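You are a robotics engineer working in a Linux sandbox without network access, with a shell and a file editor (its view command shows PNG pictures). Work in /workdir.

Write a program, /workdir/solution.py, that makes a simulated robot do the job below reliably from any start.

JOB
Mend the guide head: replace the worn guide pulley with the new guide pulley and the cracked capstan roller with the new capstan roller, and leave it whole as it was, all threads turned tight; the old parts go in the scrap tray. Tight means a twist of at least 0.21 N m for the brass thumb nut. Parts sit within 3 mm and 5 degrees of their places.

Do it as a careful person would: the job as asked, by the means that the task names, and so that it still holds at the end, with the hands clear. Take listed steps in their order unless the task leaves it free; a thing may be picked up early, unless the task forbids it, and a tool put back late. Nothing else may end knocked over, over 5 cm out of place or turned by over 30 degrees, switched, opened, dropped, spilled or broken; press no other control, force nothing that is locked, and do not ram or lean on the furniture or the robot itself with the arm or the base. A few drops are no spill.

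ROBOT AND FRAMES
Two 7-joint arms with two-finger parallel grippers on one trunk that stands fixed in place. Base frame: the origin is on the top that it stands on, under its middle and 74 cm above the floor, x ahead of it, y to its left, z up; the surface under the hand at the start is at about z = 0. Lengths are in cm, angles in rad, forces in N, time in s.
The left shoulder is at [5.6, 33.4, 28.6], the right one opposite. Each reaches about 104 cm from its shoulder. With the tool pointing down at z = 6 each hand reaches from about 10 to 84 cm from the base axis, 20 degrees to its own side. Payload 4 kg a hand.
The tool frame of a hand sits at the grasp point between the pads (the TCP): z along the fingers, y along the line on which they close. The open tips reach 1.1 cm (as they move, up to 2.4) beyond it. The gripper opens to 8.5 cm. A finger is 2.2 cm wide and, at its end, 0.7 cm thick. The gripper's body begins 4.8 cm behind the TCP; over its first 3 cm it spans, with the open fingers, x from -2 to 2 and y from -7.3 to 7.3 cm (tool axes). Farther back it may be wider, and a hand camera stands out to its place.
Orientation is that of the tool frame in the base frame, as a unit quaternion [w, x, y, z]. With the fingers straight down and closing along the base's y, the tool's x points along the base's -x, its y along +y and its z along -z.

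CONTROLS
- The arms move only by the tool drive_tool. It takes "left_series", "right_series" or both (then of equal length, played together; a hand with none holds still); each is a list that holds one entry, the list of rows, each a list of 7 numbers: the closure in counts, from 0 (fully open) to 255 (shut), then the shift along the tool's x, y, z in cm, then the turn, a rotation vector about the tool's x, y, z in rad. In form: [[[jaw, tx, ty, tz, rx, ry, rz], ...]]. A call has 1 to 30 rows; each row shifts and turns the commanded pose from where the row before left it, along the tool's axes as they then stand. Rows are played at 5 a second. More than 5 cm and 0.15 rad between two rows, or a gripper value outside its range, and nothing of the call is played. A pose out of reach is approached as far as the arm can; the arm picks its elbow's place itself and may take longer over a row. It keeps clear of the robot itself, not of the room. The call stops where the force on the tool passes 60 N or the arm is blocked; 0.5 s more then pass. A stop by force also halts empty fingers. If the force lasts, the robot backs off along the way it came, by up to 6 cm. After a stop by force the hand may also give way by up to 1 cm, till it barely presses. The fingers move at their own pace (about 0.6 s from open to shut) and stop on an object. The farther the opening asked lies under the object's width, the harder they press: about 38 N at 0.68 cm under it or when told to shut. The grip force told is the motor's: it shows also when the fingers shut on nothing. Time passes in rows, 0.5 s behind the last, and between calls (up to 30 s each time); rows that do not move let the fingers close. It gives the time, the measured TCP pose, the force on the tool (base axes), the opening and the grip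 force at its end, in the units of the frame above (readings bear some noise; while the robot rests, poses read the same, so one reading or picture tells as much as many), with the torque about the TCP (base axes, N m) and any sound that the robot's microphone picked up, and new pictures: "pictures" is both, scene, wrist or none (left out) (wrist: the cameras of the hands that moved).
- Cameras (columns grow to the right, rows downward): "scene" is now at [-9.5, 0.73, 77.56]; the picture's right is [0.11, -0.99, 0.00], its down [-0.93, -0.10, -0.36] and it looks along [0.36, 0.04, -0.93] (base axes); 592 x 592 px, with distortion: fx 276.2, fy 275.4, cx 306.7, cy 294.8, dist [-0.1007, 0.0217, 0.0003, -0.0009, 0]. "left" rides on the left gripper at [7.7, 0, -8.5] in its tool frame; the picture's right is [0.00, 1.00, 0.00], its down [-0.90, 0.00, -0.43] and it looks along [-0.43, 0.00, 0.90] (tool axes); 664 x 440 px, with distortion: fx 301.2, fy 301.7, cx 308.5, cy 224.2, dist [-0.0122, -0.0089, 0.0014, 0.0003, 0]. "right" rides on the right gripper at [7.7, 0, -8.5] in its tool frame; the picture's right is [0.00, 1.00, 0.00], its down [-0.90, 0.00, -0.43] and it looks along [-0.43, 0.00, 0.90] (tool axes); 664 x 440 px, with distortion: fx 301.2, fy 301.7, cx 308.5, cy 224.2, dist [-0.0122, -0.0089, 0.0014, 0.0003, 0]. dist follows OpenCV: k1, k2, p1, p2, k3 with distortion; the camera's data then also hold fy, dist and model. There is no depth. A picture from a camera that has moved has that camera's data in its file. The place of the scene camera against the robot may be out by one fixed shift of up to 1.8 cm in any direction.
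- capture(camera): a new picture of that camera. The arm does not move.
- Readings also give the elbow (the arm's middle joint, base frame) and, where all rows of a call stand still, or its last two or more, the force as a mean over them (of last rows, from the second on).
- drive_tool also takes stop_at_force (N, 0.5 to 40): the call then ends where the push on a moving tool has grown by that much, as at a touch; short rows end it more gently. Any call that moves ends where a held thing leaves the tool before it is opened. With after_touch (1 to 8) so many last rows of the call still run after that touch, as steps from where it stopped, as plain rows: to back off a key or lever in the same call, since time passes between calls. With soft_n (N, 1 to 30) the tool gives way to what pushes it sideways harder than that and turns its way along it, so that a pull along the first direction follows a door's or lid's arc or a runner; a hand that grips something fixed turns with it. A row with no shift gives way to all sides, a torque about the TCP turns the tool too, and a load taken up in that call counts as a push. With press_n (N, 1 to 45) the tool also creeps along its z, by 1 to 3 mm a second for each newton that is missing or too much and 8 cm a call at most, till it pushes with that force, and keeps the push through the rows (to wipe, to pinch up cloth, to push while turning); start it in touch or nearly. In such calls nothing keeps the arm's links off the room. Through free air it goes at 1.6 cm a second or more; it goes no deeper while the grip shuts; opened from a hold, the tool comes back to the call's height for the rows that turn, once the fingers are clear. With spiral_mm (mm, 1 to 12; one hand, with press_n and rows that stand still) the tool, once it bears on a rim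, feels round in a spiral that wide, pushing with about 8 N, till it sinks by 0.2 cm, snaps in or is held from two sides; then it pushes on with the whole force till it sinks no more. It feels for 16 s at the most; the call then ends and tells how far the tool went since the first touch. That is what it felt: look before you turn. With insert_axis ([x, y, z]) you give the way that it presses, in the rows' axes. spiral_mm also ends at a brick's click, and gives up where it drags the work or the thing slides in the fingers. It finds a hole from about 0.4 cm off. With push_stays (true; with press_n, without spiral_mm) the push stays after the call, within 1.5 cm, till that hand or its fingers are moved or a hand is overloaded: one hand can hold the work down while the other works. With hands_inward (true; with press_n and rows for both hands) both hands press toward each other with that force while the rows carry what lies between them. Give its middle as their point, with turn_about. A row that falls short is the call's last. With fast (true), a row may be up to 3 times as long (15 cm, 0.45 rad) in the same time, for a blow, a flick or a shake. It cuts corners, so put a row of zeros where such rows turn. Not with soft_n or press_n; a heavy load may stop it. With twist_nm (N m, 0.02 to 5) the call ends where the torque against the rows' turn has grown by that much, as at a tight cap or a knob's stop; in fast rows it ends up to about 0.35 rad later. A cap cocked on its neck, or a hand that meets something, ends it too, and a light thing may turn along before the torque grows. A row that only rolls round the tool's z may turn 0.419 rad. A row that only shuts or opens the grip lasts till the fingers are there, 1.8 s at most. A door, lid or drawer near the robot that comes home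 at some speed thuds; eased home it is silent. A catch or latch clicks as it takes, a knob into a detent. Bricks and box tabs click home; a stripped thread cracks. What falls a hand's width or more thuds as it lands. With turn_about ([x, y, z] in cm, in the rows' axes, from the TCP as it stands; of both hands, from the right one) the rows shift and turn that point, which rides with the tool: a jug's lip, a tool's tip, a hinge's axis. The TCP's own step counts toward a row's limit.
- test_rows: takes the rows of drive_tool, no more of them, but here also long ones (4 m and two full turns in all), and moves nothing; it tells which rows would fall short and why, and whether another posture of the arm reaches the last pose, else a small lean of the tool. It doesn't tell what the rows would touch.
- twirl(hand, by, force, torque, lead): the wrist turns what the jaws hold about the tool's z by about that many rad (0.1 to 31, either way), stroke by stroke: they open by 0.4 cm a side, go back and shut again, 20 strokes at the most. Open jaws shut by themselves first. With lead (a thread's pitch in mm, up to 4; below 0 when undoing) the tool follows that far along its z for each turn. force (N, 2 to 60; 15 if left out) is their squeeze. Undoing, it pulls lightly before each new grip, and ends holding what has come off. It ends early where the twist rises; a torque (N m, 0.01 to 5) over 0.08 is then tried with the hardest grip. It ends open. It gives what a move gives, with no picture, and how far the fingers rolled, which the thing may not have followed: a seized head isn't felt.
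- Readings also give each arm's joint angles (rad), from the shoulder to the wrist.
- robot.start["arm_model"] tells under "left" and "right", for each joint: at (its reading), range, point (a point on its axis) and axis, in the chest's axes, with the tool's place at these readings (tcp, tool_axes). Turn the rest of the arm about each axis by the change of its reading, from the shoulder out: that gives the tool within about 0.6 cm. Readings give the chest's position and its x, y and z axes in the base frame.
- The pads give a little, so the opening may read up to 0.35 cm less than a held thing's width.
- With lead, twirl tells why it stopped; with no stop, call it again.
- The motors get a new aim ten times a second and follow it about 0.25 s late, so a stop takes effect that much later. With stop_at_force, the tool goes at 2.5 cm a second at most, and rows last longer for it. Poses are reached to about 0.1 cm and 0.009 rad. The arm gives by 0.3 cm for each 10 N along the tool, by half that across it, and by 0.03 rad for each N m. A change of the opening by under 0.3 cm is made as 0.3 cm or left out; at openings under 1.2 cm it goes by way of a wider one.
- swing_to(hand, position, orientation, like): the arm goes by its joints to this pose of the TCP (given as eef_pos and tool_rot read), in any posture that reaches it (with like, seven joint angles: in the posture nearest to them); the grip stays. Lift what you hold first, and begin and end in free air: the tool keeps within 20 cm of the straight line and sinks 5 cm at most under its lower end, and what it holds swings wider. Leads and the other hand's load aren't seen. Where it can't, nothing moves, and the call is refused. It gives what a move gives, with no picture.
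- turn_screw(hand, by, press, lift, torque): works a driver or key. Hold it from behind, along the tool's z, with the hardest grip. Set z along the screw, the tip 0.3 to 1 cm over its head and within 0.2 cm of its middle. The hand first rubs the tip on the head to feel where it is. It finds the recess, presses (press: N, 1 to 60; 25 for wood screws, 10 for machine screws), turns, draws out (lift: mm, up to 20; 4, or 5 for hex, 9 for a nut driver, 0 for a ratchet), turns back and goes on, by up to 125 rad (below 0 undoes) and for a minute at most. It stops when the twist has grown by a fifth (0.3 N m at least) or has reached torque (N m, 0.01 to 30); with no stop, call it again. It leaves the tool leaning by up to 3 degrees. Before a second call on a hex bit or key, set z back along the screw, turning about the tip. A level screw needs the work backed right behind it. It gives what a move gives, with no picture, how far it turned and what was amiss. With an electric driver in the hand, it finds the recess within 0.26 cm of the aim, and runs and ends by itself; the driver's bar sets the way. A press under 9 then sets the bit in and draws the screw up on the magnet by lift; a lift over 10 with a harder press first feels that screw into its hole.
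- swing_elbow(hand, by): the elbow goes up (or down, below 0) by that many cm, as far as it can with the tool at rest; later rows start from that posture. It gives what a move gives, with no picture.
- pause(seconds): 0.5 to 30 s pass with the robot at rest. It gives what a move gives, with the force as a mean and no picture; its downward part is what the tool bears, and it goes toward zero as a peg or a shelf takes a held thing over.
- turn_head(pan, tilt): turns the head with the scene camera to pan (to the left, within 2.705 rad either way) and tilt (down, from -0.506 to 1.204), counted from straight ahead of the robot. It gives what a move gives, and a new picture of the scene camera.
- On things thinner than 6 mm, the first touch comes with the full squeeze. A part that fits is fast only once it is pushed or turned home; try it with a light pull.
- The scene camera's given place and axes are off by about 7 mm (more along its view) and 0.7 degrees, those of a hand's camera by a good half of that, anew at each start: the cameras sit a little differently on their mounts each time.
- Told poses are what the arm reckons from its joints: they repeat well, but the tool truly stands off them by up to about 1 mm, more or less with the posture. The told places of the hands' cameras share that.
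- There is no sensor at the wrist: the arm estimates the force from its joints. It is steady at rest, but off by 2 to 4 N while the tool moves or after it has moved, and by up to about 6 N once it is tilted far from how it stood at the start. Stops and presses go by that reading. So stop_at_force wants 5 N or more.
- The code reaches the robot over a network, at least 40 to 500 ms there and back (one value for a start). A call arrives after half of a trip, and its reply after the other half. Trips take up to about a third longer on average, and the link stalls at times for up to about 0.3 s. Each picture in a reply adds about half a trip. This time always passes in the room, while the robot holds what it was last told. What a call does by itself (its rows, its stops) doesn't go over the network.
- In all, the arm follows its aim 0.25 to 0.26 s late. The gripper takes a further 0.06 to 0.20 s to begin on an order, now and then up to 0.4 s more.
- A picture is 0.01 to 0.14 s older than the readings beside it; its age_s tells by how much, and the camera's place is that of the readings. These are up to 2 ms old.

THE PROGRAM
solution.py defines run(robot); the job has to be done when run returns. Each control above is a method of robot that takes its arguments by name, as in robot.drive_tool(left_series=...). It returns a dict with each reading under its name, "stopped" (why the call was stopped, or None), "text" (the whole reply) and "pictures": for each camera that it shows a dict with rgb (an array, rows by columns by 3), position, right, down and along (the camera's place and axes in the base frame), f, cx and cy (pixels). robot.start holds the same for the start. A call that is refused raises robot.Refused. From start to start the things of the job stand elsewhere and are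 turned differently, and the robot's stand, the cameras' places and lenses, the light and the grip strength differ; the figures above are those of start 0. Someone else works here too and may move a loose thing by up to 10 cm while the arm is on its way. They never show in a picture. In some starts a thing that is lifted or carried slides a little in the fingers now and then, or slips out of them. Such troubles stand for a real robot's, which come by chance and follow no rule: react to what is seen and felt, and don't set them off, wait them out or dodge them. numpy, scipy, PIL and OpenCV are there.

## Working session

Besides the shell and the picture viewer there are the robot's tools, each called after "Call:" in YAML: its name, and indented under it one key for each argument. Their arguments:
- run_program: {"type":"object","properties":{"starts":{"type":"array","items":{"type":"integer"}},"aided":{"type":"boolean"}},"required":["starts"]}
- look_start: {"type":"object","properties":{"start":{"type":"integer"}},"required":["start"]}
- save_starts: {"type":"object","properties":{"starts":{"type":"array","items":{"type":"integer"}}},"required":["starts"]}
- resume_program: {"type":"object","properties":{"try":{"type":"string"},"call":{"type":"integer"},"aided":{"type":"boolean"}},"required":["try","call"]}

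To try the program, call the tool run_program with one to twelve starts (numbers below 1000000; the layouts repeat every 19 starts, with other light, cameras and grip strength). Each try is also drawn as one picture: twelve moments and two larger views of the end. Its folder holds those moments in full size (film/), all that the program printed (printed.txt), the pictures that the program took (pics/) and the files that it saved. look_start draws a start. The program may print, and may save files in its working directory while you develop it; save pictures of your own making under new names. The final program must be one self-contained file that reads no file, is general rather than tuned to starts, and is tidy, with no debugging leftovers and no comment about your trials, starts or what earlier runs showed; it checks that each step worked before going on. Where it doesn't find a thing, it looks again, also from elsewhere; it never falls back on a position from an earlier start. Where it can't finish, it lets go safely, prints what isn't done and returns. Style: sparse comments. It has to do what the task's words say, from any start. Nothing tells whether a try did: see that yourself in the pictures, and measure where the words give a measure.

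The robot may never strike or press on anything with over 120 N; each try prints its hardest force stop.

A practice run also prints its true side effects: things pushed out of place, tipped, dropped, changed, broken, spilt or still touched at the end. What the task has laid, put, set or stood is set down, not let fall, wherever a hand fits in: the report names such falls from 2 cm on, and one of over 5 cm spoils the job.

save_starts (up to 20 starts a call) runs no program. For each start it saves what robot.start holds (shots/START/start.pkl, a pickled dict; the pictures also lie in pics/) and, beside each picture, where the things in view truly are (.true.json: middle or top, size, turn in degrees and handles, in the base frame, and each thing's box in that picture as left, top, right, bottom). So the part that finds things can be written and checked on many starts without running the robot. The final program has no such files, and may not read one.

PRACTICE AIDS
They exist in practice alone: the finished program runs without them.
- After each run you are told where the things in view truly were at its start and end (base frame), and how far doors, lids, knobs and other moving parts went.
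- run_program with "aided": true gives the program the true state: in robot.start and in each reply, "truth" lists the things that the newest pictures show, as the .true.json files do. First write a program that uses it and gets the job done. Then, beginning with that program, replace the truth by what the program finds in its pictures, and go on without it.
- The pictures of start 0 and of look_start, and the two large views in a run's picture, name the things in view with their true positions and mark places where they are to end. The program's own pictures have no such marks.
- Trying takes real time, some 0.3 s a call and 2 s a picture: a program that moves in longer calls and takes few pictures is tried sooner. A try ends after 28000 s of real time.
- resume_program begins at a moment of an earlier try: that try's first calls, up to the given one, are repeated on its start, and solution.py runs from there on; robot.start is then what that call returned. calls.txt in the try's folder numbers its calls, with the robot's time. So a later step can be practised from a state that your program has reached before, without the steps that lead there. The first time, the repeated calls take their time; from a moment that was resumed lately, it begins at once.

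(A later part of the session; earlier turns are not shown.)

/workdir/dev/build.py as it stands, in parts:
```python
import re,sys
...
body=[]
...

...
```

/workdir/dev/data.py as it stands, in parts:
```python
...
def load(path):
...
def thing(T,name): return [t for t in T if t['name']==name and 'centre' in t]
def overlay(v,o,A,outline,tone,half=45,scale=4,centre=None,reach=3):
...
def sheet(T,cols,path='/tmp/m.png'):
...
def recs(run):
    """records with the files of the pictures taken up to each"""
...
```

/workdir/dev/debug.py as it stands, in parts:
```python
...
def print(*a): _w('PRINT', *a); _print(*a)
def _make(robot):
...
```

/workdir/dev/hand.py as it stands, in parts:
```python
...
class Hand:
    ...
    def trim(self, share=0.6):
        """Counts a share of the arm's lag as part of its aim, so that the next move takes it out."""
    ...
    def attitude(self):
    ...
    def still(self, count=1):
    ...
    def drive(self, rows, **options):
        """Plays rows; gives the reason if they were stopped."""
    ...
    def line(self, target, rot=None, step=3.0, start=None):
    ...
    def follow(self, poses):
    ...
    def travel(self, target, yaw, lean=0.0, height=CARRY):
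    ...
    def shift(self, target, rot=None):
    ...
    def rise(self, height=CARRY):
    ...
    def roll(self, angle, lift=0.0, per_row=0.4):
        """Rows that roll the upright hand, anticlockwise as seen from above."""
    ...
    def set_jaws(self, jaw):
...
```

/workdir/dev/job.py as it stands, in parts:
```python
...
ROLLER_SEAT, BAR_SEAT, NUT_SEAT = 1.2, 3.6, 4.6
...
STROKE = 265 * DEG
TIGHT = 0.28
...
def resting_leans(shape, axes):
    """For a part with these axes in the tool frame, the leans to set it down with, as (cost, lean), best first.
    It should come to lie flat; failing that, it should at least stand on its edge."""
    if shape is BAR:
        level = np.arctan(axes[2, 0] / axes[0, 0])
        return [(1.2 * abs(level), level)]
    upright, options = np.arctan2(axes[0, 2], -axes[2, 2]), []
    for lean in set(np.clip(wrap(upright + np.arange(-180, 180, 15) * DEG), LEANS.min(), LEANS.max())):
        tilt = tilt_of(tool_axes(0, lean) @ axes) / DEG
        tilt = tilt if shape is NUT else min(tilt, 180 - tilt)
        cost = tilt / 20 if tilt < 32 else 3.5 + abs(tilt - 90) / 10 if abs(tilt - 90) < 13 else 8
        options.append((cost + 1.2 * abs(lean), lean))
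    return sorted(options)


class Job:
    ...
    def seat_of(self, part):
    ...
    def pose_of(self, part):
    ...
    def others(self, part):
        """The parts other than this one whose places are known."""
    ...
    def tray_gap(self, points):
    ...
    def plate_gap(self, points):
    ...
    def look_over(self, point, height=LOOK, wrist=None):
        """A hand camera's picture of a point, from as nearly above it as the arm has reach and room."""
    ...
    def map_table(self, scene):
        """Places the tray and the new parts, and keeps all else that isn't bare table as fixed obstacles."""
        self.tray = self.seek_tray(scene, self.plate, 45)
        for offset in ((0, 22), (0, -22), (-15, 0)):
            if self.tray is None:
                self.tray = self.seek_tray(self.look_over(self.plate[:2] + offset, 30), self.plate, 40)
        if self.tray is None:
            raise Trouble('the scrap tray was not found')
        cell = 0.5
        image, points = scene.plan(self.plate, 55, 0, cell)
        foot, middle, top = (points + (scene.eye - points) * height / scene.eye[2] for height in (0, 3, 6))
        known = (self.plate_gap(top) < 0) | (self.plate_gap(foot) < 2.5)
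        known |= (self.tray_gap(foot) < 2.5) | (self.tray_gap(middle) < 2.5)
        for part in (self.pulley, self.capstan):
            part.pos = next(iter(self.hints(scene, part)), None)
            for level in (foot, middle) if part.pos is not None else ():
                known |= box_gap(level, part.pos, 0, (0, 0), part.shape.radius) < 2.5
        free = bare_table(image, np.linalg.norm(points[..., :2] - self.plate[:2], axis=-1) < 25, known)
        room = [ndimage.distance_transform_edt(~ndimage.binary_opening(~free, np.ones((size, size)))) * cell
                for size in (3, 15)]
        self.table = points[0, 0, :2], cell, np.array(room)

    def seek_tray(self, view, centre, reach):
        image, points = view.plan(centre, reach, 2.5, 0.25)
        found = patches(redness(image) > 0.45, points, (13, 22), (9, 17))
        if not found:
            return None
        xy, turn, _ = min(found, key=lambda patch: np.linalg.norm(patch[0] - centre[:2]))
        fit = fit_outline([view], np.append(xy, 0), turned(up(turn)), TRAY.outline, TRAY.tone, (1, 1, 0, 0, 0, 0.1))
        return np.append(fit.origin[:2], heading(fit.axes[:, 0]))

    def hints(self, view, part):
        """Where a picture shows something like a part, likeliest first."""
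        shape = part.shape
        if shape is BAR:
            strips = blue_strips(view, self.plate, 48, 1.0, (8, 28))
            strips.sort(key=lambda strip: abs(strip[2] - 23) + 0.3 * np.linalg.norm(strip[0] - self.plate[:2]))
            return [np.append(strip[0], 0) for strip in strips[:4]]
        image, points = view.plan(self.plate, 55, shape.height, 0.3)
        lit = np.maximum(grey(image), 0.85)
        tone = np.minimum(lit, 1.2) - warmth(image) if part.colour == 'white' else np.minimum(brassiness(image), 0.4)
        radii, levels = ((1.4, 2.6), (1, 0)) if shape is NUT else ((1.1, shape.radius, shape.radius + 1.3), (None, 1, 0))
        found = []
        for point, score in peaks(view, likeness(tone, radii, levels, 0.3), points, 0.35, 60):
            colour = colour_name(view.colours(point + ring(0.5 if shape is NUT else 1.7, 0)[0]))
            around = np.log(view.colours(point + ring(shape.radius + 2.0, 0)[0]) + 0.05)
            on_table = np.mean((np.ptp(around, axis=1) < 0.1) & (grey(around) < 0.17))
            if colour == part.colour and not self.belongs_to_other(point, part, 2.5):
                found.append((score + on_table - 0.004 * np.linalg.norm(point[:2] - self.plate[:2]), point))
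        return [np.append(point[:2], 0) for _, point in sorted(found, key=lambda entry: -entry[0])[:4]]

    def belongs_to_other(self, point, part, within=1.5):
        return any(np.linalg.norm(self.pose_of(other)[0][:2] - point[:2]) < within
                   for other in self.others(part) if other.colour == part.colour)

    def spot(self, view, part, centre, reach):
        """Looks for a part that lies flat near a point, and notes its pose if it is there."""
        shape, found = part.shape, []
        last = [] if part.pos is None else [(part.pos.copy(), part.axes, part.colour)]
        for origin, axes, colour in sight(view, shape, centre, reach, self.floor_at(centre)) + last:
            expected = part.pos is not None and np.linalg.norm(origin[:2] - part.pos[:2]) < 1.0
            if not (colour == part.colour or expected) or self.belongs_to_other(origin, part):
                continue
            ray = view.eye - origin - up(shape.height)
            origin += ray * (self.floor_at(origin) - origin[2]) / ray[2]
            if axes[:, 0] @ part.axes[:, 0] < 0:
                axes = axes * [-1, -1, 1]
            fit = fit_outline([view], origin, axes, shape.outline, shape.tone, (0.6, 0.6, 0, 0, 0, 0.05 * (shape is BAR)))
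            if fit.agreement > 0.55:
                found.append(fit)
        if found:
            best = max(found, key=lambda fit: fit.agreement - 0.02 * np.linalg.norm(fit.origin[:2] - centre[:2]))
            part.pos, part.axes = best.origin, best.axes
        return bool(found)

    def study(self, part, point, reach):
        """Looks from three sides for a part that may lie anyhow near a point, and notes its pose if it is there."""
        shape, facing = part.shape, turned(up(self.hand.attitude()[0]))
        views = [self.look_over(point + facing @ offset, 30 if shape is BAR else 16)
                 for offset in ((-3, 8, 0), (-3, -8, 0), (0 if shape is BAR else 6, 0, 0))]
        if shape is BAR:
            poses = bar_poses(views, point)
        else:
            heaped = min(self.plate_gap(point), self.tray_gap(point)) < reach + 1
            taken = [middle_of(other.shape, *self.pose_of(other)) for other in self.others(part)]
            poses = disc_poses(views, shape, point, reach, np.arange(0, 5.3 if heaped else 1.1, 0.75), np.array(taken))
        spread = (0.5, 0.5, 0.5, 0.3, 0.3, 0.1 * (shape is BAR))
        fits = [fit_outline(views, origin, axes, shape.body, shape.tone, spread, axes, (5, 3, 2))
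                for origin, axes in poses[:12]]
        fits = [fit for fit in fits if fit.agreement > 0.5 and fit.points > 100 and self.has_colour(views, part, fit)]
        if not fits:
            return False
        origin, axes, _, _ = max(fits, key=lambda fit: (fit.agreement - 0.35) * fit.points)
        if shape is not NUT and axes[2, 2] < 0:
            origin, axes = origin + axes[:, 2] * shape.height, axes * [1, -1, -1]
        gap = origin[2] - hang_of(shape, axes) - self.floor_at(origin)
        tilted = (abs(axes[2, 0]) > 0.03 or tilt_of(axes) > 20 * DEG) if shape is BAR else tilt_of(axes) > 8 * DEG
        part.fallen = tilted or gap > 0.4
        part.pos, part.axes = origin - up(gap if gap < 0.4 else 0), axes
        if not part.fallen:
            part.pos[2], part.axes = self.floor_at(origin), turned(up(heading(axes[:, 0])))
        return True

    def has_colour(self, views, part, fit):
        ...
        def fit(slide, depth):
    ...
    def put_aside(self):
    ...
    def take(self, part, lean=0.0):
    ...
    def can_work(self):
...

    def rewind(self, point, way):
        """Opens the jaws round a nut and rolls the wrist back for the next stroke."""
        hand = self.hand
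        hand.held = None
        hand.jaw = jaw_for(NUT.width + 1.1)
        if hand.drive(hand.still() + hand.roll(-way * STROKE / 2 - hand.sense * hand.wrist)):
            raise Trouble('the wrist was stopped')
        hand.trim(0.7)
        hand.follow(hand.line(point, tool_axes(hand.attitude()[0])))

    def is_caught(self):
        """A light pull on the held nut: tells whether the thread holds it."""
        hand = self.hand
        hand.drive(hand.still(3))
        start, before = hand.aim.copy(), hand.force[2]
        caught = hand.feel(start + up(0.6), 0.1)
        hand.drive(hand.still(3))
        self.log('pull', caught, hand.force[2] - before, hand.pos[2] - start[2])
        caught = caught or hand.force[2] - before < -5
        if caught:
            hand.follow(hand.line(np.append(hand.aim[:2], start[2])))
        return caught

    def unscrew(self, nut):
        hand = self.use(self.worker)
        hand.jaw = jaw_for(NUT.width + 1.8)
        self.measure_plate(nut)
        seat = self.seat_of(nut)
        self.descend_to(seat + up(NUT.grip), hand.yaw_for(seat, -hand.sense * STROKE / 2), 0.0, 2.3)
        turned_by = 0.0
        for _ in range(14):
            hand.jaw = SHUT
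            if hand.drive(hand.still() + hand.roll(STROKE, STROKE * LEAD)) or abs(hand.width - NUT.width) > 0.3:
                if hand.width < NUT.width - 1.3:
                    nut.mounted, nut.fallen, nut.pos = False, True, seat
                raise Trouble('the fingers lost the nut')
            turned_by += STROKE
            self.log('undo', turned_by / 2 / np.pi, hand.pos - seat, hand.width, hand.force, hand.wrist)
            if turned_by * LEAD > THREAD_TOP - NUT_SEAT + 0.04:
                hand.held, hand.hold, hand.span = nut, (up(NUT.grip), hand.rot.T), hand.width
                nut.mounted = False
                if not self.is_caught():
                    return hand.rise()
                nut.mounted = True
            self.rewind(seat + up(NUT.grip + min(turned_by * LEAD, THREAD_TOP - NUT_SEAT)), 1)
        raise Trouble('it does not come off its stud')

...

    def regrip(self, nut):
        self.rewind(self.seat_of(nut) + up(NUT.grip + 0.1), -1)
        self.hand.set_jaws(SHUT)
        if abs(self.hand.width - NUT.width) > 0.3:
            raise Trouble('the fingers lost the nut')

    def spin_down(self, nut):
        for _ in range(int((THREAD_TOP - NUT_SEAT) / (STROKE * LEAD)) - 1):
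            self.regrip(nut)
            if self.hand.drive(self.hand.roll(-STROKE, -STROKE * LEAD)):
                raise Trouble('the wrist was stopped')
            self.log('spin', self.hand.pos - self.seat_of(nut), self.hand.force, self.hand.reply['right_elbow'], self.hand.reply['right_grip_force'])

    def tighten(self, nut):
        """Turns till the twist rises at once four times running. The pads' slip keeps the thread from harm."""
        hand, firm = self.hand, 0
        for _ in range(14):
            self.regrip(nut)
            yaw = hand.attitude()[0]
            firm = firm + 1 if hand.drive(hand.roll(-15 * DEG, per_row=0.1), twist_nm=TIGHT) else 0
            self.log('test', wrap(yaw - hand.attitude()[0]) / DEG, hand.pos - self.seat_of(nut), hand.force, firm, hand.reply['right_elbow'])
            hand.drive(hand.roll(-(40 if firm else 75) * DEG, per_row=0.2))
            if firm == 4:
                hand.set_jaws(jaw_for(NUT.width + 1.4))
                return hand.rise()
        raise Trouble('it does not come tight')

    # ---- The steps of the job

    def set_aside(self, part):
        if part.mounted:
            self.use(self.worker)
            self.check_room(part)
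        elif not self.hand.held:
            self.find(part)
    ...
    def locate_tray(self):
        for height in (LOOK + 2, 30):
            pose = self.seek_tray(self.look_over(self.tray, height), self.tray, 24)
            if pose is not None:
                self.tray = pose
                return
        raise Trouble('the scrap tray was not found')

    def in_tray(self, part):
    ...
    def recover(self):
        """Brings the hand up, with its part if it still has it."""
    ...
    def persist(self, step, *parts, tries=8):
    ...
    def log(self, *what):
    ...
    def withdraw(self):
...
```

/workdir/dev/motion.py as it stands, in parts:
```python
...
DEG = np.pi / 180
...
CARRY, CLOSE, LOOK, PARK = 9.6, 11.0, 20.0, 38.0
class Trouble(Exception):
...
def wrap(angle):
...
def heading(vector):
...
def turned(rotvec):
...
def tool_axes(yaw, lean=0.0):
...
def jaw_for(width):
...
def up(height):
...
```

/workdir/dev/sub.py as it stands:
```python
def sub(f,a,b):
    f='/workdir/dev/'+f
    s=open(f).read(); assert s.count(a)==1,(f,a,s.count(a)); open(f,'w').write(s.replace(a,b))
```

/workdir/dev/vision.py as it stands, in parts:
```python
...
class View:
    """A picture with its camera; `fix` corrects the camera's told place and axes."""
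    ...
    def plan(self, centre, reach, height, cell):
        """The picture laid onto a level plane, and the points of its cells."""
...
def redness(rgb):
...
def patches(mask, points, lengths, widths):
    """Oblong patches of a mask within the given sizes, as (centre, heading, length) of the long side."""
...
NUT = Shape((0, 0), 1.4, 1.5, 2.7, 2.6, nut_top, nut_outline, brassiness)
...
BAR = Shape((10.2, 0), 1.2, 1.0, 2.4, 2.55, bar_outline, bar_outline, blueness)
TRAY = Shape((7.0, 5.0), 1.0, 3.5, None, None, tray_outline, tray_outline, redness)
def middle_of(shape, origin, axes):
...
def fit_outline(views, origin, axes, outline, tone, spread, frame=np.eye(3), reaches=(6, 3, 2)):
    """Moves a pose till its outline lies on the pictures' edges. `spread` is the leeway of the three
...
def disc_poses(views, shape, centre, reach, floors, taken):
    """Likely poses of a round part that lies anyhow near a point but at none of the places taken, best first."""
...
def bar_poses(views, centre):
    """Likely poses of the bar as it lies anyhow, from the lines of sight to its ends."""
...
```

View /tmp/m.png

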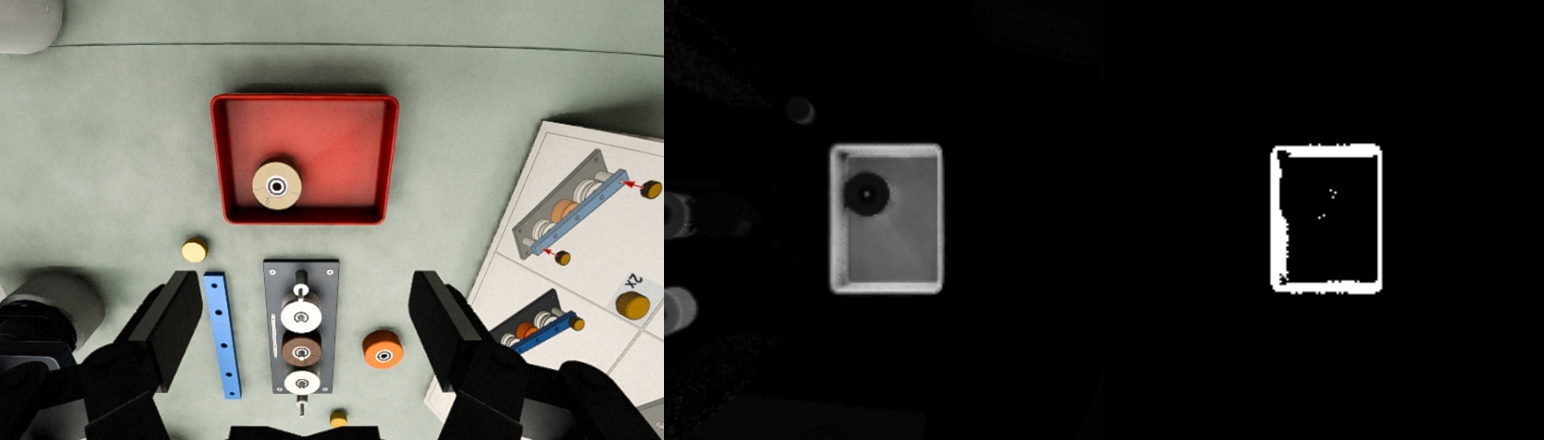

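```bash
cd /workdir; cat > /tmp/e1.py <<'E'
from sub import sub
s=open('/workdir/dev/job.py').read()
a=s.index('    def seek_tray('); b=s.index('    def hints(')
s=s[:a]+'''    def seek_tray(self, view, centre, reach):
        """Notes the tray's pose if a picture shows it near a point."""
        image, points = view.plan(centre, reach, 2.5, 0.25)
        guesses = [] if self.tray is None else [(self.tray[:2], self.tray[2], 0)]
        for level in (0.2, 0.32, 0.45):
            guesses += patches(redness(image) > level, points, (13, 22), (9, 17))
        fits = [fit_outline([view], np.append(xy, 0), turned(up(turn)), TRAY.outline, TRAY.tone, (1, 1, 0, 0, 0, 0.1))
                for xy, turn, _ in guesses]
        self.log('tray', [(fit.origin[:2], round(heading(fit.axes[:, 0]) / DEG), round(fit.agreement, 2), fit.points) for fit in fits])
        fits = [fit for fit in fits if fit.agreement > 0.45 and fit.points > 60]
        if fits:
            best = max(fits, key=lambda fit: fit.agreement - 0.02 * np.linalg.norm(fit.origin[:2] - centre[:2]))
            self.tray = np.append(best.origin[:2], heading(best.axes[:, 0]))
        return bool(fits)

'''+s[b:]
a=s.index('    def belongs_to_other('); b=s.index('    def spot(')
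s=s[:a]+'''    def belongs_to_other(self, view, point, part, within):
        """Tells whether a known part of the same colour lies on the line of sight to a point."""
        way = (point - view.eye) / np.linalg.norm(point - view.eye)
        return any(np.linalg.norm(np.cross(middle_of(other.shape, *self.pose_of(other)) - view.eye, way)) < within
                   for other in self.others(part) if other.colour == part.colour)

'''+s[b:]
a=s.index('    def rewind('); b=s.index('    def is_caught(')
s=s[:a]+'''    def rewind(self, point, stroke):
        """Opens the jaws round a nut and rolls the wrist back for the next stroke."""
        hand = self.hand
        hand.held = None
        hand.jaw = jaw_for(NUT.width + 1.1)
        if hand.drive(hand.still() + hand.roll(-stroke / 2 - hand.sense * hand.wrist)):
            raise Trouble('the wrist was stopped')
        hand.trim(0.7)
        hand.follow(hand.line(point, tool_axes(hand.attitude()[0])))

'''+s[b:]
a=s.index('    def tighten('); b=s.index('    # ---- The steps of the job')
s=s[:a]+'''    def tighten(self, nut):
        """Turns on till the twist keeps rising at once. The pads' slip keeps the thread from harm."""
        hand, firm = self.hand, []
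        for _ in range(12):
            self.regrip(nut, 90 * DEG)
            yaw = hand.attitude()[0]
            firm.append(bool(hand.drive(hand.roll(-25 * DEG, per_row=0.1), twist_nm=TIGHT)))
            self.log('test', wrap(yaw - hand.attitude()[0]) / DEG, hand.pos - self.seat_of(nut), hand.force, firm[-1], hand.reply['right_elbow'])
            hand.drive(hand.roll(-70 * DEG, per_row=0.2))
            if len(firm) > 3 and sum(firm[-4:]) >= 3:
                hand.set_jaws(jaw_for(NUT.width + 1.4))
                return hand.rise()
        raise Trouble('it does not come tight')

'''+s[b:]
open('/workdir/dev/job.py','w').write(s)
sub('job.py','THREAD_TOP - NUT_SEAT)), 1)','THREAD_TOP - NUT_SEAT)), STROKE)')
sub('job.py','''    def regrip(self, nut):
        self.rewind(self.seat_of(nut) + up(NUT.grip + 0.1), -1)''','''    def regrip(self, nut, stroke):
        self.rewind(self.seat_of(nut) + up(NUT.grip + 0.1), -stroke)''')
sub('job.py','''            self.regrip(nut)
''','''            self.regrip(nut, STROKE)
''')
sub('job.py','''        self.tray = self.seek_tray(scene, self.plate, 45)
        for offset in ((0, 22), (0, -22), (-15, 0)):
            if self.tray is None:
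                self.tray = self.seek_tray(self.look_over(self.plate[:2] + offset, 30), self.plate, 40)
        if self.tray is None:
            raise Trouble('the scrap tray was not found')
''','''        views = (self.look_over(self.plate[:2] + offset, 30) for offset in ((0, 22), (0, -22), (-15, 0)))
        if not any(self.seek_tray(view, self.plate, 45) for view in itertools.chain([scene], views)):
            raise Trouble('the scrap tray was not found')
''')
sub('job.py','''        for height in (LOOK + 2, 30):
            pose = self.seek_tray(self.look_over(self.tray, height), self.tray, 24)
            if pose is not None:
                self.tray = pose
                return
        raise Trouble('the scrap tray was not found')
''','''        if not any(self.seek_tray(self.look_over(self.tray, height), self.tray, 24) for height in (LOOK + 2, 30)):
            raise Trouble('the scrap tray was not found')
''')
sub('job.py','self.belongs_to_other(point, part, 2.5)','self.belongs_to_other(view, point, part, 2.0)')
sub('job.py','self.belongs_to_other(origin, part):','self.belongs_to_other(view, origin + up(shape.height), part, 1.5):')
sub('job.py','''        if shape is BAR:
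            poses = bar_poses(views, point)
        else:
            heaped = min(self.plate_gap(point), self.tray_gap(point)) < reach + 1
            taken = [middle_of(other.shape, *self.pose_of(other)) for other in self.others(part)]
            poses = disc_poses(views, shape, point, reach, np.arange(0, 5.3 if heaped else 1.1, 0.75), np.array(taken))
''','''        taken = np.array([middle_of(other.shape, *self.pose_of(other)) for other in self.others(part)])
        if shape is BAR:
            poses = bar_poses(views, point)
        else:
            heaped = min(self.plate_gap(point), self.tray_gap(point)) < reach + 1
            poses = disc_poses(views, shape, point, reach, np.arange(0, 5.3 if heaped else 1.1, 0.75), taken)
''')
sub('job.py','''        fits = [fit for fit in fits if fit.agreement > 0.5 and fit.points > 100 and self.has_colour(views, part, fit)]
''','''        fits = [fit for fit in fits if fit.agreement > 0.5 and fit.points > 100 and self.has_colour(views, part, fit)
                and np.linalg.norm(taken - middle_of(shape, fit.origin, fit.axes), axis=1).min() > 1.4]
''')
E
dev/py /tmp/e1.py; cat > /tmp/t1.py <<'E'
from data import *
from job import *
j=Job.__new__(Job); j.log=lambda *a: print(*a)
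for s in range(20):
    st=pickle.load(open(f'/workdir/shots/{s}/start.pkl','rb')); v=View(st['pictures']['scene'],np.zeros(6)); j.tray=None
    print(s,end=' '); j.seek_tray(v,np.array([28,3,0]),45)
R=recs('021_start24'); r=[r for r in R if r['n']==212][0]
j.tray=r['tray']; j.seek_tray(View(load('/workdir/runs/021_start24/pics/255_right.png'),r['fix']),r['tray'],24)
E
dev/py /tmp/t1.py | sed 's/array//g'
```

```text
0 tray [(([32.222, 29.554]), 0, 0.93, 88), (([32.223, 29.552]), -180, 0.93, 88), (([32.221, 29.554]), 0, 0.93, 88)]
1 tray [(([30.614, 35.014]), -180, 0.94, 88), (([30.612, 35.013]), -180, 0.94, 88), (([30.614, 35.014]), -180, 0.94, 88)]
2 tray [(([33.382, 34.815]), -180, 1.0, 88), (([33.382, 34.815]), -180, 1.0, 88), (([33.382, 34.815]), 0, 1.0, 88)]
3 tray [(([32.168, 40.869]), 0, 0.95, 88), (([32.168, 40.869]), 180, 0.95, 88), (([32.168, 40.869]), 180, 0.95, 88)]
4 tray [(([26.013, 39.279]), 0, 0.57, 88), (([26.013, 39.279]), 180, 0.57, 88), (([26.012, 39.28 ]), 180, 0.57, 88)]
5 tray [(([30.398, 18.293]), 0, 0.93, 88), (([30.397, 18.296]), 0, 0.93, 88), (([30.396, 18.294]), 0, 0.93, 88)]
6 tray [(([26.108, 14.711]), 0, 0.94, 88), (([26.108, 14.711]), -180, 0.94, 88), (([26.108, 14.711]), 0, 0.94, 88)]
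7 tray [(([28.462, 20.685]), -3, 0.6, 88), (([28.46 , 20.682]), 177, 0.61, 88), (([28.46 , 20.682]), 177, 0.61, 88)]
8 tray [(([32.879, 29.537]), 0, 0.98, 88), (([32.879, 29.536]), 0, 0.98, 88), (([32.879, 29.536]), 0, 0.97, 88)]
9 tray [(([32.3  , 35.649]), 0, 0.99, 88), (([32.301, 35.65 ]), -180, 0.99, 88), (([32.301, 35.65 ]), 0, 0.99, 88)]
10 tray [(([25.037, 38.526]), 179, 0.8, 88), (([25.036, 38.525]), 179, 0.78, 88), (([25.037, 38.527]), -1, 0.78, 88)]
11 tray [(([32.338, 30.602]), 0, 0.95, 88), (([32.338, 30.602]), -180, 0.95, 88), (([32.338, 30.602]), 0, 0.95, 88)]
12 tray [(([32.303, 39.859]), 180, 0.99, 88), (([32.303, 39.858]), 180, 0.99, 88), (([32.3  , 39.856]), 180, 0.98, 88)]
13 tray [(([25.025, 24.378]), -180, 1.0, 88), (([25.025, 24.378]), 0, 1.0, 88), (([25.025, 24.378]), -180, 1.0, 88)]
14 tray [(([25.228, 41.913]), 0, 0.83, 88), (([25.228, 41.91 ]), 180, 0.83, 88), (([25.228, 41.91 ]), 180, 0.83, 88)]
15 tray [(([32.455, 24.778]), 180, 0.9, 88), (([32.463, 24.778]), 180, 0.9, 88), (([32.455, 24.778]), 180, 0.9, 88)]
16 tray [(([26.077, 39.366]), -180, 0.81, 88), (([26.077, 39.366]), -180, 0.81, 88), (([26.077, 39.366]), 0, 0.81, 88)]
17 tray [(([27.79 , 25.188]), -179, 0.93, 88), (([27.789, 25.188]), -179, 0.93, 88), (([27.79 , 25.188]), 1, 0.93, 88)]
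18 tray [(([20.089, 22.076]), 0, 0.95, 88), (([20.089, 22.075]), 0, 0.95, 88), (([20.089, 22.076]), 0, 0.95, 88)]
19 tray [(([31.78 , 27.014]), 179, 0.92, 88), (([31.781, 27.051]), 179, 0.88, 88), (([31.78 , 27.049]), 179, 0.84, 88)]
tray [(([31.162, 18.917]), -177, 0.51, 88), (([31.153, 18.949]), -178, 0.52, 88), (([31.058, 19.154]), 0, 0.7, 88), (([33.272, 15.927]), 40, 0.07, 88)]
```

```bash
cd /workdir; sed -i 's/fit.agreement > 0.45 and fit.points > 60/fit.agreement > 0.35 and fit.points > 60/' dev/job.py; cat > dev/stress.py <<'E'
def run(robot):
    job = _make(robot); Job.recover(job)
    rng = np.random.default_rng(SEED)
    for k, name in enumerate(WHICH):
        part = job.nuts[int(name[3])] if name.startswith('nut') else getattr(job, name)
        try:
            def get(part):
                job.take(part)
                if not job.can_work(): job.put_aside(); job.take(part)
            job.persist(get, part, tries=5)
        except Trouble:
            print('FAILED', name); job.recover(); continue
        hand = job.hand
        try:
            spot = np.append(job.plate[:2] + rng.uniform(-1, 1, 2) * SPREAD + CENTRE, 10.5 + 3 * (name == 'bar'))
            lean = rng.uniform(*LEAN) * DEG * (0.3 if name == 'bar' else 1)
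            hand.travel(spot, job.plate[2] + rng.uniform(-0.7, 0.7), lean)
            if name == 'bar': hand.shift(hand.aim, hand.aim_rot @ turned([rng.uniform(-0.6, 0.6), 0, 0]))
            hand.held = None; hand.set_jaws(jaw_for(part.shape.width + 2.5))
            part.pos, part.fallen = np.append(hand.pos[:2], 0), True
            hand.shift(hand.aim, tool_axes(hand.attitude()[0])); job.robot.pause(seconds=3)
        except Trouble as t:
            print('TEST', t); job.recover()
        job.log('RECOVER', 'DROPPED', k, name, hand.pos, lean / DEG)
    job.persist(job.take, part, tries=5)
    job.withdraw()
E
cat > /tmp/ex.py <<'E'
RESUME=('021_start22', 153)
SEED=1; WHICH=['nut0']*6; SPREAD=np.array([6,8]); CENTRE=np.array([8,-22]); LEAN=(-35,60)
E
python3 dev/build.py debug /tmp/ex.py dev/stress.py; python3 dev/lint.py | head -2
```

```text
undefined {}
unknown attrs set()
```

Call:
resume_program:
  try: "021_start22"
  call: 153
  aided: true

```text
start 22: the program crashed; ended at 1223 s after 439 calls; force stops 0; side effects: none; picture: runs/022_start22/film.png
truly, at the start (base frame, cm): guide pulley middle [30.5, 20.8, 2.3], turned -90.0 degrees; capstan roller middle [18.2, -4.0, 1.1], turned -36.0 degrees; guide pulley middle [18.1, -12.5, 1.1], turned -146.0 degrees; bridge bar middle [30.5, 15.0, 4.1], turned -90.0 degrees; brass thumb nut middle [30.5, 25.0, 5.3], turned -90.0 degrees; brass thumb nut middle [30.5, 5.0, 5.3], turned -90.0 degrees; worn guide pulley middle [30.5, 9.2, 2.3], turned -90.0 degrees; cracked capstan roller middle [30.5, 15.0, 2.3], turned -90.0 degrees; scrap tray top [31.0, 39.0, 0.4], turned -90.0 degrees; leaflet middle [55.7, 12.3, 13.3], turned -78.0 degrees; clamp knob middle [34.0, 61.5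, 1.0], turned 0.0 degrees; guide head plate middle [30.5, 15.0, 2.7], turned -90.0 degrees; unpolished connector middle [24.0, 57.1, 3.6], turned -90.0 degrees; unpolished connector middle [24.0, 60.3, 3.6], turned -90.0 degrees; unpolished connector middle [24.0, 63.5, 3.6], turned -90.0 degrees; unpolished connector middle [24.0, 66.7, 3.6], turned -90.0 degrees
truly, at the end (base frame, cm): guide pulley middle [31.0, 20.9, 2.3], turned -90.0 degrees; capstan roller middle [18.2, -4.0, 1.1], turned -36.0 degrees; guide pulley middle [18.1, -12.5, 1.1], turned -146.0 degrees; bridge bar middle [32.0, -12.0, 0.5], turned -60.0 degrees; brass thumb nut middle [17.0, 14.9, 0.8], turned -4.0 degrees; brass thumb nut middle [36.1, 6.9, 1.3], turned -13.0 degrees; worn guide pulley middle [28.3, 36.9, 1.5], turned -90.0 degrees; cracked capstan roller middle [31.0, 15.1, 2.3], turned -110.0 degrees; scrap tray top [31.0, 39.0, 0.4], turned -90.0 degrees; unpolished connector middle [24.0, 60.3, 3.6], turned -90.0 degrees; unpolished connector middle [24.0, 63.5, 3.6], turned -90.0 degrees; unpolished connector middle [24.0, 57.1, 3.6], turned -90.0 degrees; unpolished connector middle [24.0, 66.7, 3.6], turned -90.0 degrees; unpolished connector middle [24.0, 69.9, 3.6], turned -90.0 degrees; clamp knob middle [34.0, 61.5, 1.0], turned 0.0 degrees; brass collar middle [34.0, 70.5, 0.6], turned 0.0 degrees
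get brass thumb nut: the fingers did not close on it
get brass thumb nut: the fingers did not close on it
get brass thumb nut: the fingers did not close on it
get brass thumb nut: the fingers did not close on it
get brass thumb nut: the fingers did not close on it
FAILED nut0
get brass thumb nut: the fingers did not close on it
get brass thumb nut: the fingers did not close on it
get brass thumb nut: the fingers did not close on it
get brass thumb nut: the fingers did not close on it
get brass thumb nut: the fingers did not close on it
FAILED nut0
get brass thumb nut: the fingers did not close on it
get brass thumb nut: the arm fell short
get brass thumb nut: the arm fell short
get brass thumb nut: the arm fell short
get brass thumb nut: the arm fell short
get brass thumb nut: the arm fell short
FAILED nut0
get brass thumb nut: the arm fell short
get brass thumb nut: the arm fell short
get brass thumb nut: the arm fell short
get brass thumb nut: the arm fell short
get brass thumb nut: the arm fell short
FAILED nut0
take brass thumb nut: the arm fell short
take brass thumb nut: the arm fell short
take brass thumb nut: the arm fell short
take brass thumb nut: the arm fell short
take brass thumb nut: the arm fell short
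Traceback (most recent call last):
  File "solution.py", line 1648, in run
    job.persist(job.take, part, tries=5)
    ~~~~~~~~~~~^^^^^^^^^^^^^^^^^^^^^^^^^
  File "solution.py", line 1488, in persist
    raise Trouble('it kept going wrong')
<run_path>.Trouble: it kept going wrong
```

```bash
cd /workdir; grep -v -E "^   #|undo|spin|spot.*True" runs/022_start22/log.txt | cut -c1-190
```

```text
[157 384s] grip right turn 0.00 lean 0.00 open 4.70 room 2.44 cost 0.01
[169 405s] RECOVER DROPPED 0 nut0 [38.79  0.2  10.5 ] -21.30
[177 415s] study brass thumb nut [ 39.87 -12.74   0.  ] 3 True q 0.96 [ 40.15 -13.47   0.78] [ 0.01 -0.02 -1.  ] fallen True err [-0.05  0.13 -0.02] tilt 180 yaw -82.0
[178 415s] grip right turn 15.00 lean -35.00 open 4.70 room 1.93 cost 5.80
[185 432s] set_down [ 47.05 -16.47   0.  ] 270.10 lean 56.71 []
[199 458s] study brass thumb nut [ 48.89 -15.27   0.  ] 3 True q 0.68 [ 48.41 -14.87   1.54] [ 0.73  0.04 -0.68] fallen True err [-0.49  0.73  0.14] tilt 90 yaw 179.0
[200 458s] grip right turn 180.00 lean 30.00 open 4.70 room 1.24 cost 7.50
PRINT get brass thumb nut: the fingers did not close on it
[204 471s] RECOVER
[214 486s] study brass thumb nut [28.43 16.01  0.  ] 3 True q 0.52 [28.64 15.12  3.7 ] [ 0.96 -0.08 -0.28] fallen True err [11.64  0.22  2.9 ] tilt 0 yaw -4.0
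[215 486s] grip right turn 180.00 lean 45.00 open 4.70 room 0.18 cost 8.76
PRINT get brass thumb nut: the fingers did not close on it
[219 506s] RECOVER
[229 519s] study brass thumb nut [27.92 15.18  3.91] 6 False q 0.40 err [10.92  0.28  3.86] tilt 0 yaw -4.0
[241 574s] study brass thumb nut [ 48.91 -14.6    0.  ] 3 True q 0.82 [ 48.08 -14.04   1.57] [ 0.78  0.21 -0.59] fallen True err [-0.72  0.76  0.27] tilt 90 yaw -177.0
[242 574s] grip right turn 180.00 lean 30.00 open 4.70 room 0.53 cost 7.93
PRINT get brass thumb nut: the fingers did not close on it
[246 591s] RECOVER
[256 604s] study brass thumb nut [ 48.59 -13.59   0.  ] 3 False q 0.71 err [-0.01  0.31 -0.55] tilt 90 yaw -165.0
[262 612s] study brass thumb nut [ 47.49 -14.2    2.02] 6 False q 0.83 err [-1.11 -0.3   1.47] tilt 90 yaw -165.0
[272 637s] study brass thumb nut [31.68 13.91  0.  ] 3 False q 0.40 err [14.68 -0.99 -0.05] tilt 0 yaw -4.0
[278 655s] study brass thumb nut [49.41 23.    0.  ] 3 False q 0.66 err [32.41  8.1  -0.05] tilt 0 yaw -4.0
[286 668s] study brass thumb nut [29.   16.53  0.  ] 3 False q 0.40 err [12.    1.63 -0.05] tilt 0 yaw -4.0
[296 696s] study brass thumb nut [33.61 68.14  0.  ] 3 False q 0.00 err [16.61 53.24 -0.05] tilt 0 yaw -4.0
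[306 712s] study brass thumb nut [19.74 -2.08  0.  ] 3 False q 0.43 err [  2.74 -16.98  -0.05] tilt 0 yaw -4.0
[312 721s] study brass thumb nut [50.17 28.19  0.  ] 3 False q 0.48 err [33.17 13.29 -0.05] tilt 0 yaw -4.0
[320 732s] study brass thumb nut [46.19 24.23  0.  ] 3 True q 0.78 [47.31 22.68  1.59] [-0.85  0.14 -0.52] fallen True err [30.31  7.78  0.79] tilt 0 yaw -4.0
[321 732s] grip right turn 0.00 lean 60.00 open 4.70 room -2.50 cost 33.31
PRINT get brass thumb nut: the fingers did not close on it
[325 748s] RECOVER
[335 760s] study brass thumb nut [47.95 22.57  1.97] 6 False q 0.00 err [30.95  7.67  1.92] tilt 0 yaw -4.0
[346 785s] study brass thumb nut [29.06 16.78  0.  ] 3 False q 0.41 err [12.06  1.88 -0.05] tilt 0 yaw -4.0
[352 805s] study brass thumb nut [32.03 17.09  0.  ] 3 False q 0.43 err [15.03  2.19 -0.05] tilt 0 yaw -4.0
[360 825s] study brass thumb nut [31.71 13.83  0.  ] 3 False q 0.48 err [14.71 -1.07 -0.05] tilt 0 yaw -4.0
[370 854s] study brass thumb nut [33.59 68.12  0.  ] 3 False q 0.00 err [16.59 53.22 -0.05] tilt 0 yaw -4.0
[378 865s] study brass thumb nut [ 48.27 -12.91   0.  ] 3 True q 0.57 [ 48.66 -12.98   1.58] [-0.45 -0.81 -0.36] fallen True err [0.06 0.92 0.28] tilt 90 yaw -165.0
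[379 865s] grip right turn 0.00 lean 60.00 open 4.70 room 2.75 cost 3.23
PRINT get brass thumb nut: the fingers did not close on it
PRINT FAILED nut0
[383 881s] RECOVER
[393 893s] study brass thumb nut [ 48.3  -13.06   0.  ] 3 True q 0.90 [ 48.46 -13.07   1.54] [-0.49 -0.54 -0.68] fallen True err [0.06 0.33 0.24] tilt 90 yaw -120.0
[394 893s] grip right turn 0.00 lean 45.00 open 4.70 room 2.52 cost 4.80
PRINT get brass thumb nut: the fingers did not close on it
[398 905s] RECOVER
[408 918s] study brass thumb nut [ 48.22 -12.97   0.  ] 3 True q 0.82 [ 48.26 -12.68   1.81] [-0.36 -0.32 -0.87] fallen True err [-0.04  0.52  0.41] tilt 90 yaw -133.0
[409 918s] grip right turn 0.00 lean 45.00 open 4.70 room 2.32 cost 5.12
PRINT get brass thumb nut: the fingers did not close on it
[413 931s] RECOVER
[423 946s] study brass thumb nut [ 48.04 -12.51   0.  ] 3 True q 0.85 [ 48.08 -12.36   1.8 ] [-0.28 -0.26 -0.92] fallen True err [-0.12  0.44  0.4 ] tilt 90 yaw -139.0
[424 946s] grip right turn 0.00 lean 45.00 open 4.70 room 2.32 cost 5.26
PRINT get brass thumb nut: the fingers did not close on it
[428 961s] RECOVER
[438 975s] study brass thumb nut [ 47.69 -12.33   0.  ] 3 True q 0.80 [ 47.69 -12.06   1.9 ] [-0.32 -0.21 -0.92] fallen True err [-0.11  0.54  0.5 ] tilt 90 yaw -137.0
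[449 975s] grip right turn 0.00 lean 30.00 open 4.70 room -1.00 cost 19.59
PRINT get brass thumb nut: the fingers did not close on it
[453 992s] RECOVER
[463 1004s] study brass thumb nut [ 47.25 -12.06   0.  ] 3 True q 0.83 [ 47.41 -12.47   0.93] [-0.1  -0.09 -0.99] fallen True err [ 0.11 -0.17 -0.47] tilt 90 yaw -147.0
[464 1004s] grip right turn -15.00 lean 60.00 open 4.70 room 3.04 cost 5.70
PRINT get brass thumb nut: the fingers did not close on it
PRINT FAILED nut0
[468 1018s] RECOVER
[478 1032s] study brass thumb nut [ 47.48 -12.4    1.68] 6 False q 0.16 err [-0.32 -1.7   1.13] tilt 90 yaw -38.0
[484 1044s] study brass thumb nut [56.84  1.55  0.  ] 3 True q 0.52 [58.31 -0.69  1.41] [-0.78 -0.63  0.02] fallen True err [10.51 10.01  0.11] tilt 90 yaw -38.0
[485 1044s] grip right turn 0.00 lean 60.00 open 4.70 room -4.50 cost 52.28
PRINT get brass thumb nut: the fingers did not close on it
[489 1059s] RECOVER
[499 1072s] study brass thumb nut [ 47.69 -10.65   0.  ] 3 True q 0.86 [ 47.83 -10.69   1.46] [-0.59 -0.8  -0.09] fallen True err [0.03 0.01 0.16] tilt 90 yaw -38.0
[500 1072s] grip right turn 0.00 lean 60.00 open 4.70 room 1.20 cost 2.67
[507 1091s] set_down [ 41.05 -11.97   0.  ] 300.10 lean -35.00 []
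[521 1120s] study brass thumb nut [ 41.41 -12.13   0.  ] 3 True q 0.93 [ 41.54 -12.48   0.75] [ 0. -0.  1.] fallen False err [-0.06  0.12 -0.05] tilt 0 yaw 15.0
[522 1120s] grip right turn 0.00 lean 0.00 open 4.70 room 2.58 cost 0.00
[534 1145s] RECOVER DROPPED 3 nut0 [36.34 -8.18 10.56] 43.63
[542 1155s] study brass thumb nut [36.31 -8.19  0.  ] 6 False q 0.48 err [  0.21 -15.09  -0.55] tilt 152 yaw -13.0
[548 1169s] study brass thumb nut [68.32 -7.29  0.  ] 3 False q 0.55 err [ 32.22 -14.19  -0.55] tilt 152 yaw -13.0
PRINT get brass thumb nut: the arm fell short
[550 1181s] RECOVER
PRINT get brass thumb nut: the arm fell short
[553 1184s] RECOVER
PRINT get brass thumb nut: the arm fell short
[556 1186s] RECOVER
PRINT get brass thumb nut: the arm fell short
[559 1190s] RECOVER
PRINT get brass thumb nut: the arm fell short
PRINT FAILED nut0
[562 1192s] RECOVER
PRINT get brass thumb nut: the arm fell short
[565 1196s] RECOVER
PRINT get brass thumb nut: the arm fell short
[568 1198s] RECOVER
PRINT get brass thumb nut: the arm fell short
[571 1202s] RECOVER
PRINT get brass thumb nut: the arm fell short
[574 1205s] RECOVER
PRINT get brass thumb nut: the arm fell short
PRINT FAILED nut0
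[577 1208s] RECOVER
PRINT take brass thumb nut: the arm fell short
[580 1211s] RECOVER
PRINT take brass thumb nut: the arm fell short
[583 1214s] RECOVER
PRINT take brass thumb nut: the arm fell short
[586 1217s] RECOVER
PRINT take brass thumb nut: the arm fell short
[589 1220s] RECOVER
PRINT take brass thumb nut: the arm fell short
```

```bash
cd /workdir; cat > /tmp/s1.py <<'E'
from data import *
from job import *
R=[r for r in recs('022_start22') if r['what']=='study']
T=[]
for r in R:
    if r['n'] not in (199,241,393,423,463,499): continue
    t=min(thing(r['truth'],'brass thumb nut'),key=lambda t:np.linalg.norm(np.array(t['centre'][:2])-r['centre'][:2]))
    print(r['n'],r['files'],t)
    for f in r['files']:
        v=View(load(f),r['fix'])
        T.append(overlay(v,r['found'],r['axes'],NUT.body,NUT.tone,half=29,scale=4))
sheet(T,6)
E
dev/py /tmp/s1.py | cut -c1-330
```

```text
199 ['/workdir/runs/022_start22/pics/232_right.png', '/workdir/runs/022_start22/pics/234_right.png', '/workdir/runs/022_start22/pics/236_right.png'] {'name': 'brass thumb nut', 'centre': [48.9, -15.6, 1.4], 'size': [2.8, 2.8, 1.5], 'yaw': 179.0, 'tilt': 90, 'foot_top_z': [-0.2, 3.0]}
241 ['/workdir/runs/022_start22/pics/277_right.png', '/workdir/runs/022_start22/pics/279_right.png', '/workdir/runs/022_start22/pics/281_right.png'] {'name': 'brass thumb nut', 'centre': [48.8, -14.8, 1.3], 'size': [2.8, 2.8, 1.5], 'yaw': -177.0, 'tilt': 90, 'foot_top_z': [-0.4, 3.0]}
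393 ['/workdir/runs/022_start22/pics/436_right.png', '/workdir/runs/022_start22/pics/438_right.png', '/workdir/runs/022_start22/pics/440_right.png'] {'name': 'brass thumb nut', 'centre': [48.4, -13.4, 1.3], 'size': [2.8, 2.8, 1.5], 'yaw': -120.0, 'tilt': 90, 'foot_top_z': [-0.4, 3.0]}
423 ['/workdir/runs/022_start22/pics/467_right.png', '/workdir/runs/022_start22/pics/469_right.png', '/workdir/runs/022_start22/pics/471_right.png'] {'name': 'brass thumb nut', 'centre': [48.2, -12.8, 1.4], 'size': [2.8, 2.8, 1.5], 'yaw': -139.0, 'tilt': 90, 'foot_top_z': [-0.1, 2.9]}
463 ['/workdir/runs/022_start22/pics/508_right.png', '/workdir/runs/022_start22/pics/510_right.png', '/workdir/runs/022_start22/pics/512_right.png'] {'name': 'brass thumb nut', 'centre': [47.3, -12.3, 1.4], 'size': [2.8, 2.8, 1.5], 'yaw': -147.0, 'tilt': 90, 'foot_top_z': [-0.4, 3.2]}
499 ['/workdir/runs/022_start22/pics/546_right.png', '/workdir/runs/022_start22/pics/548_right.png', '/workdir/runs/022_start22/pics/550_right.png'] {'name': 'brass thumb nut', 'centre': [47.8, -10.7, 1.3], 'size': [2.8, 2.8, 1.5], 'yaw': -38.0, 'tilt': 90, 'foot_top_z': [-0.4, 3.0]}
```

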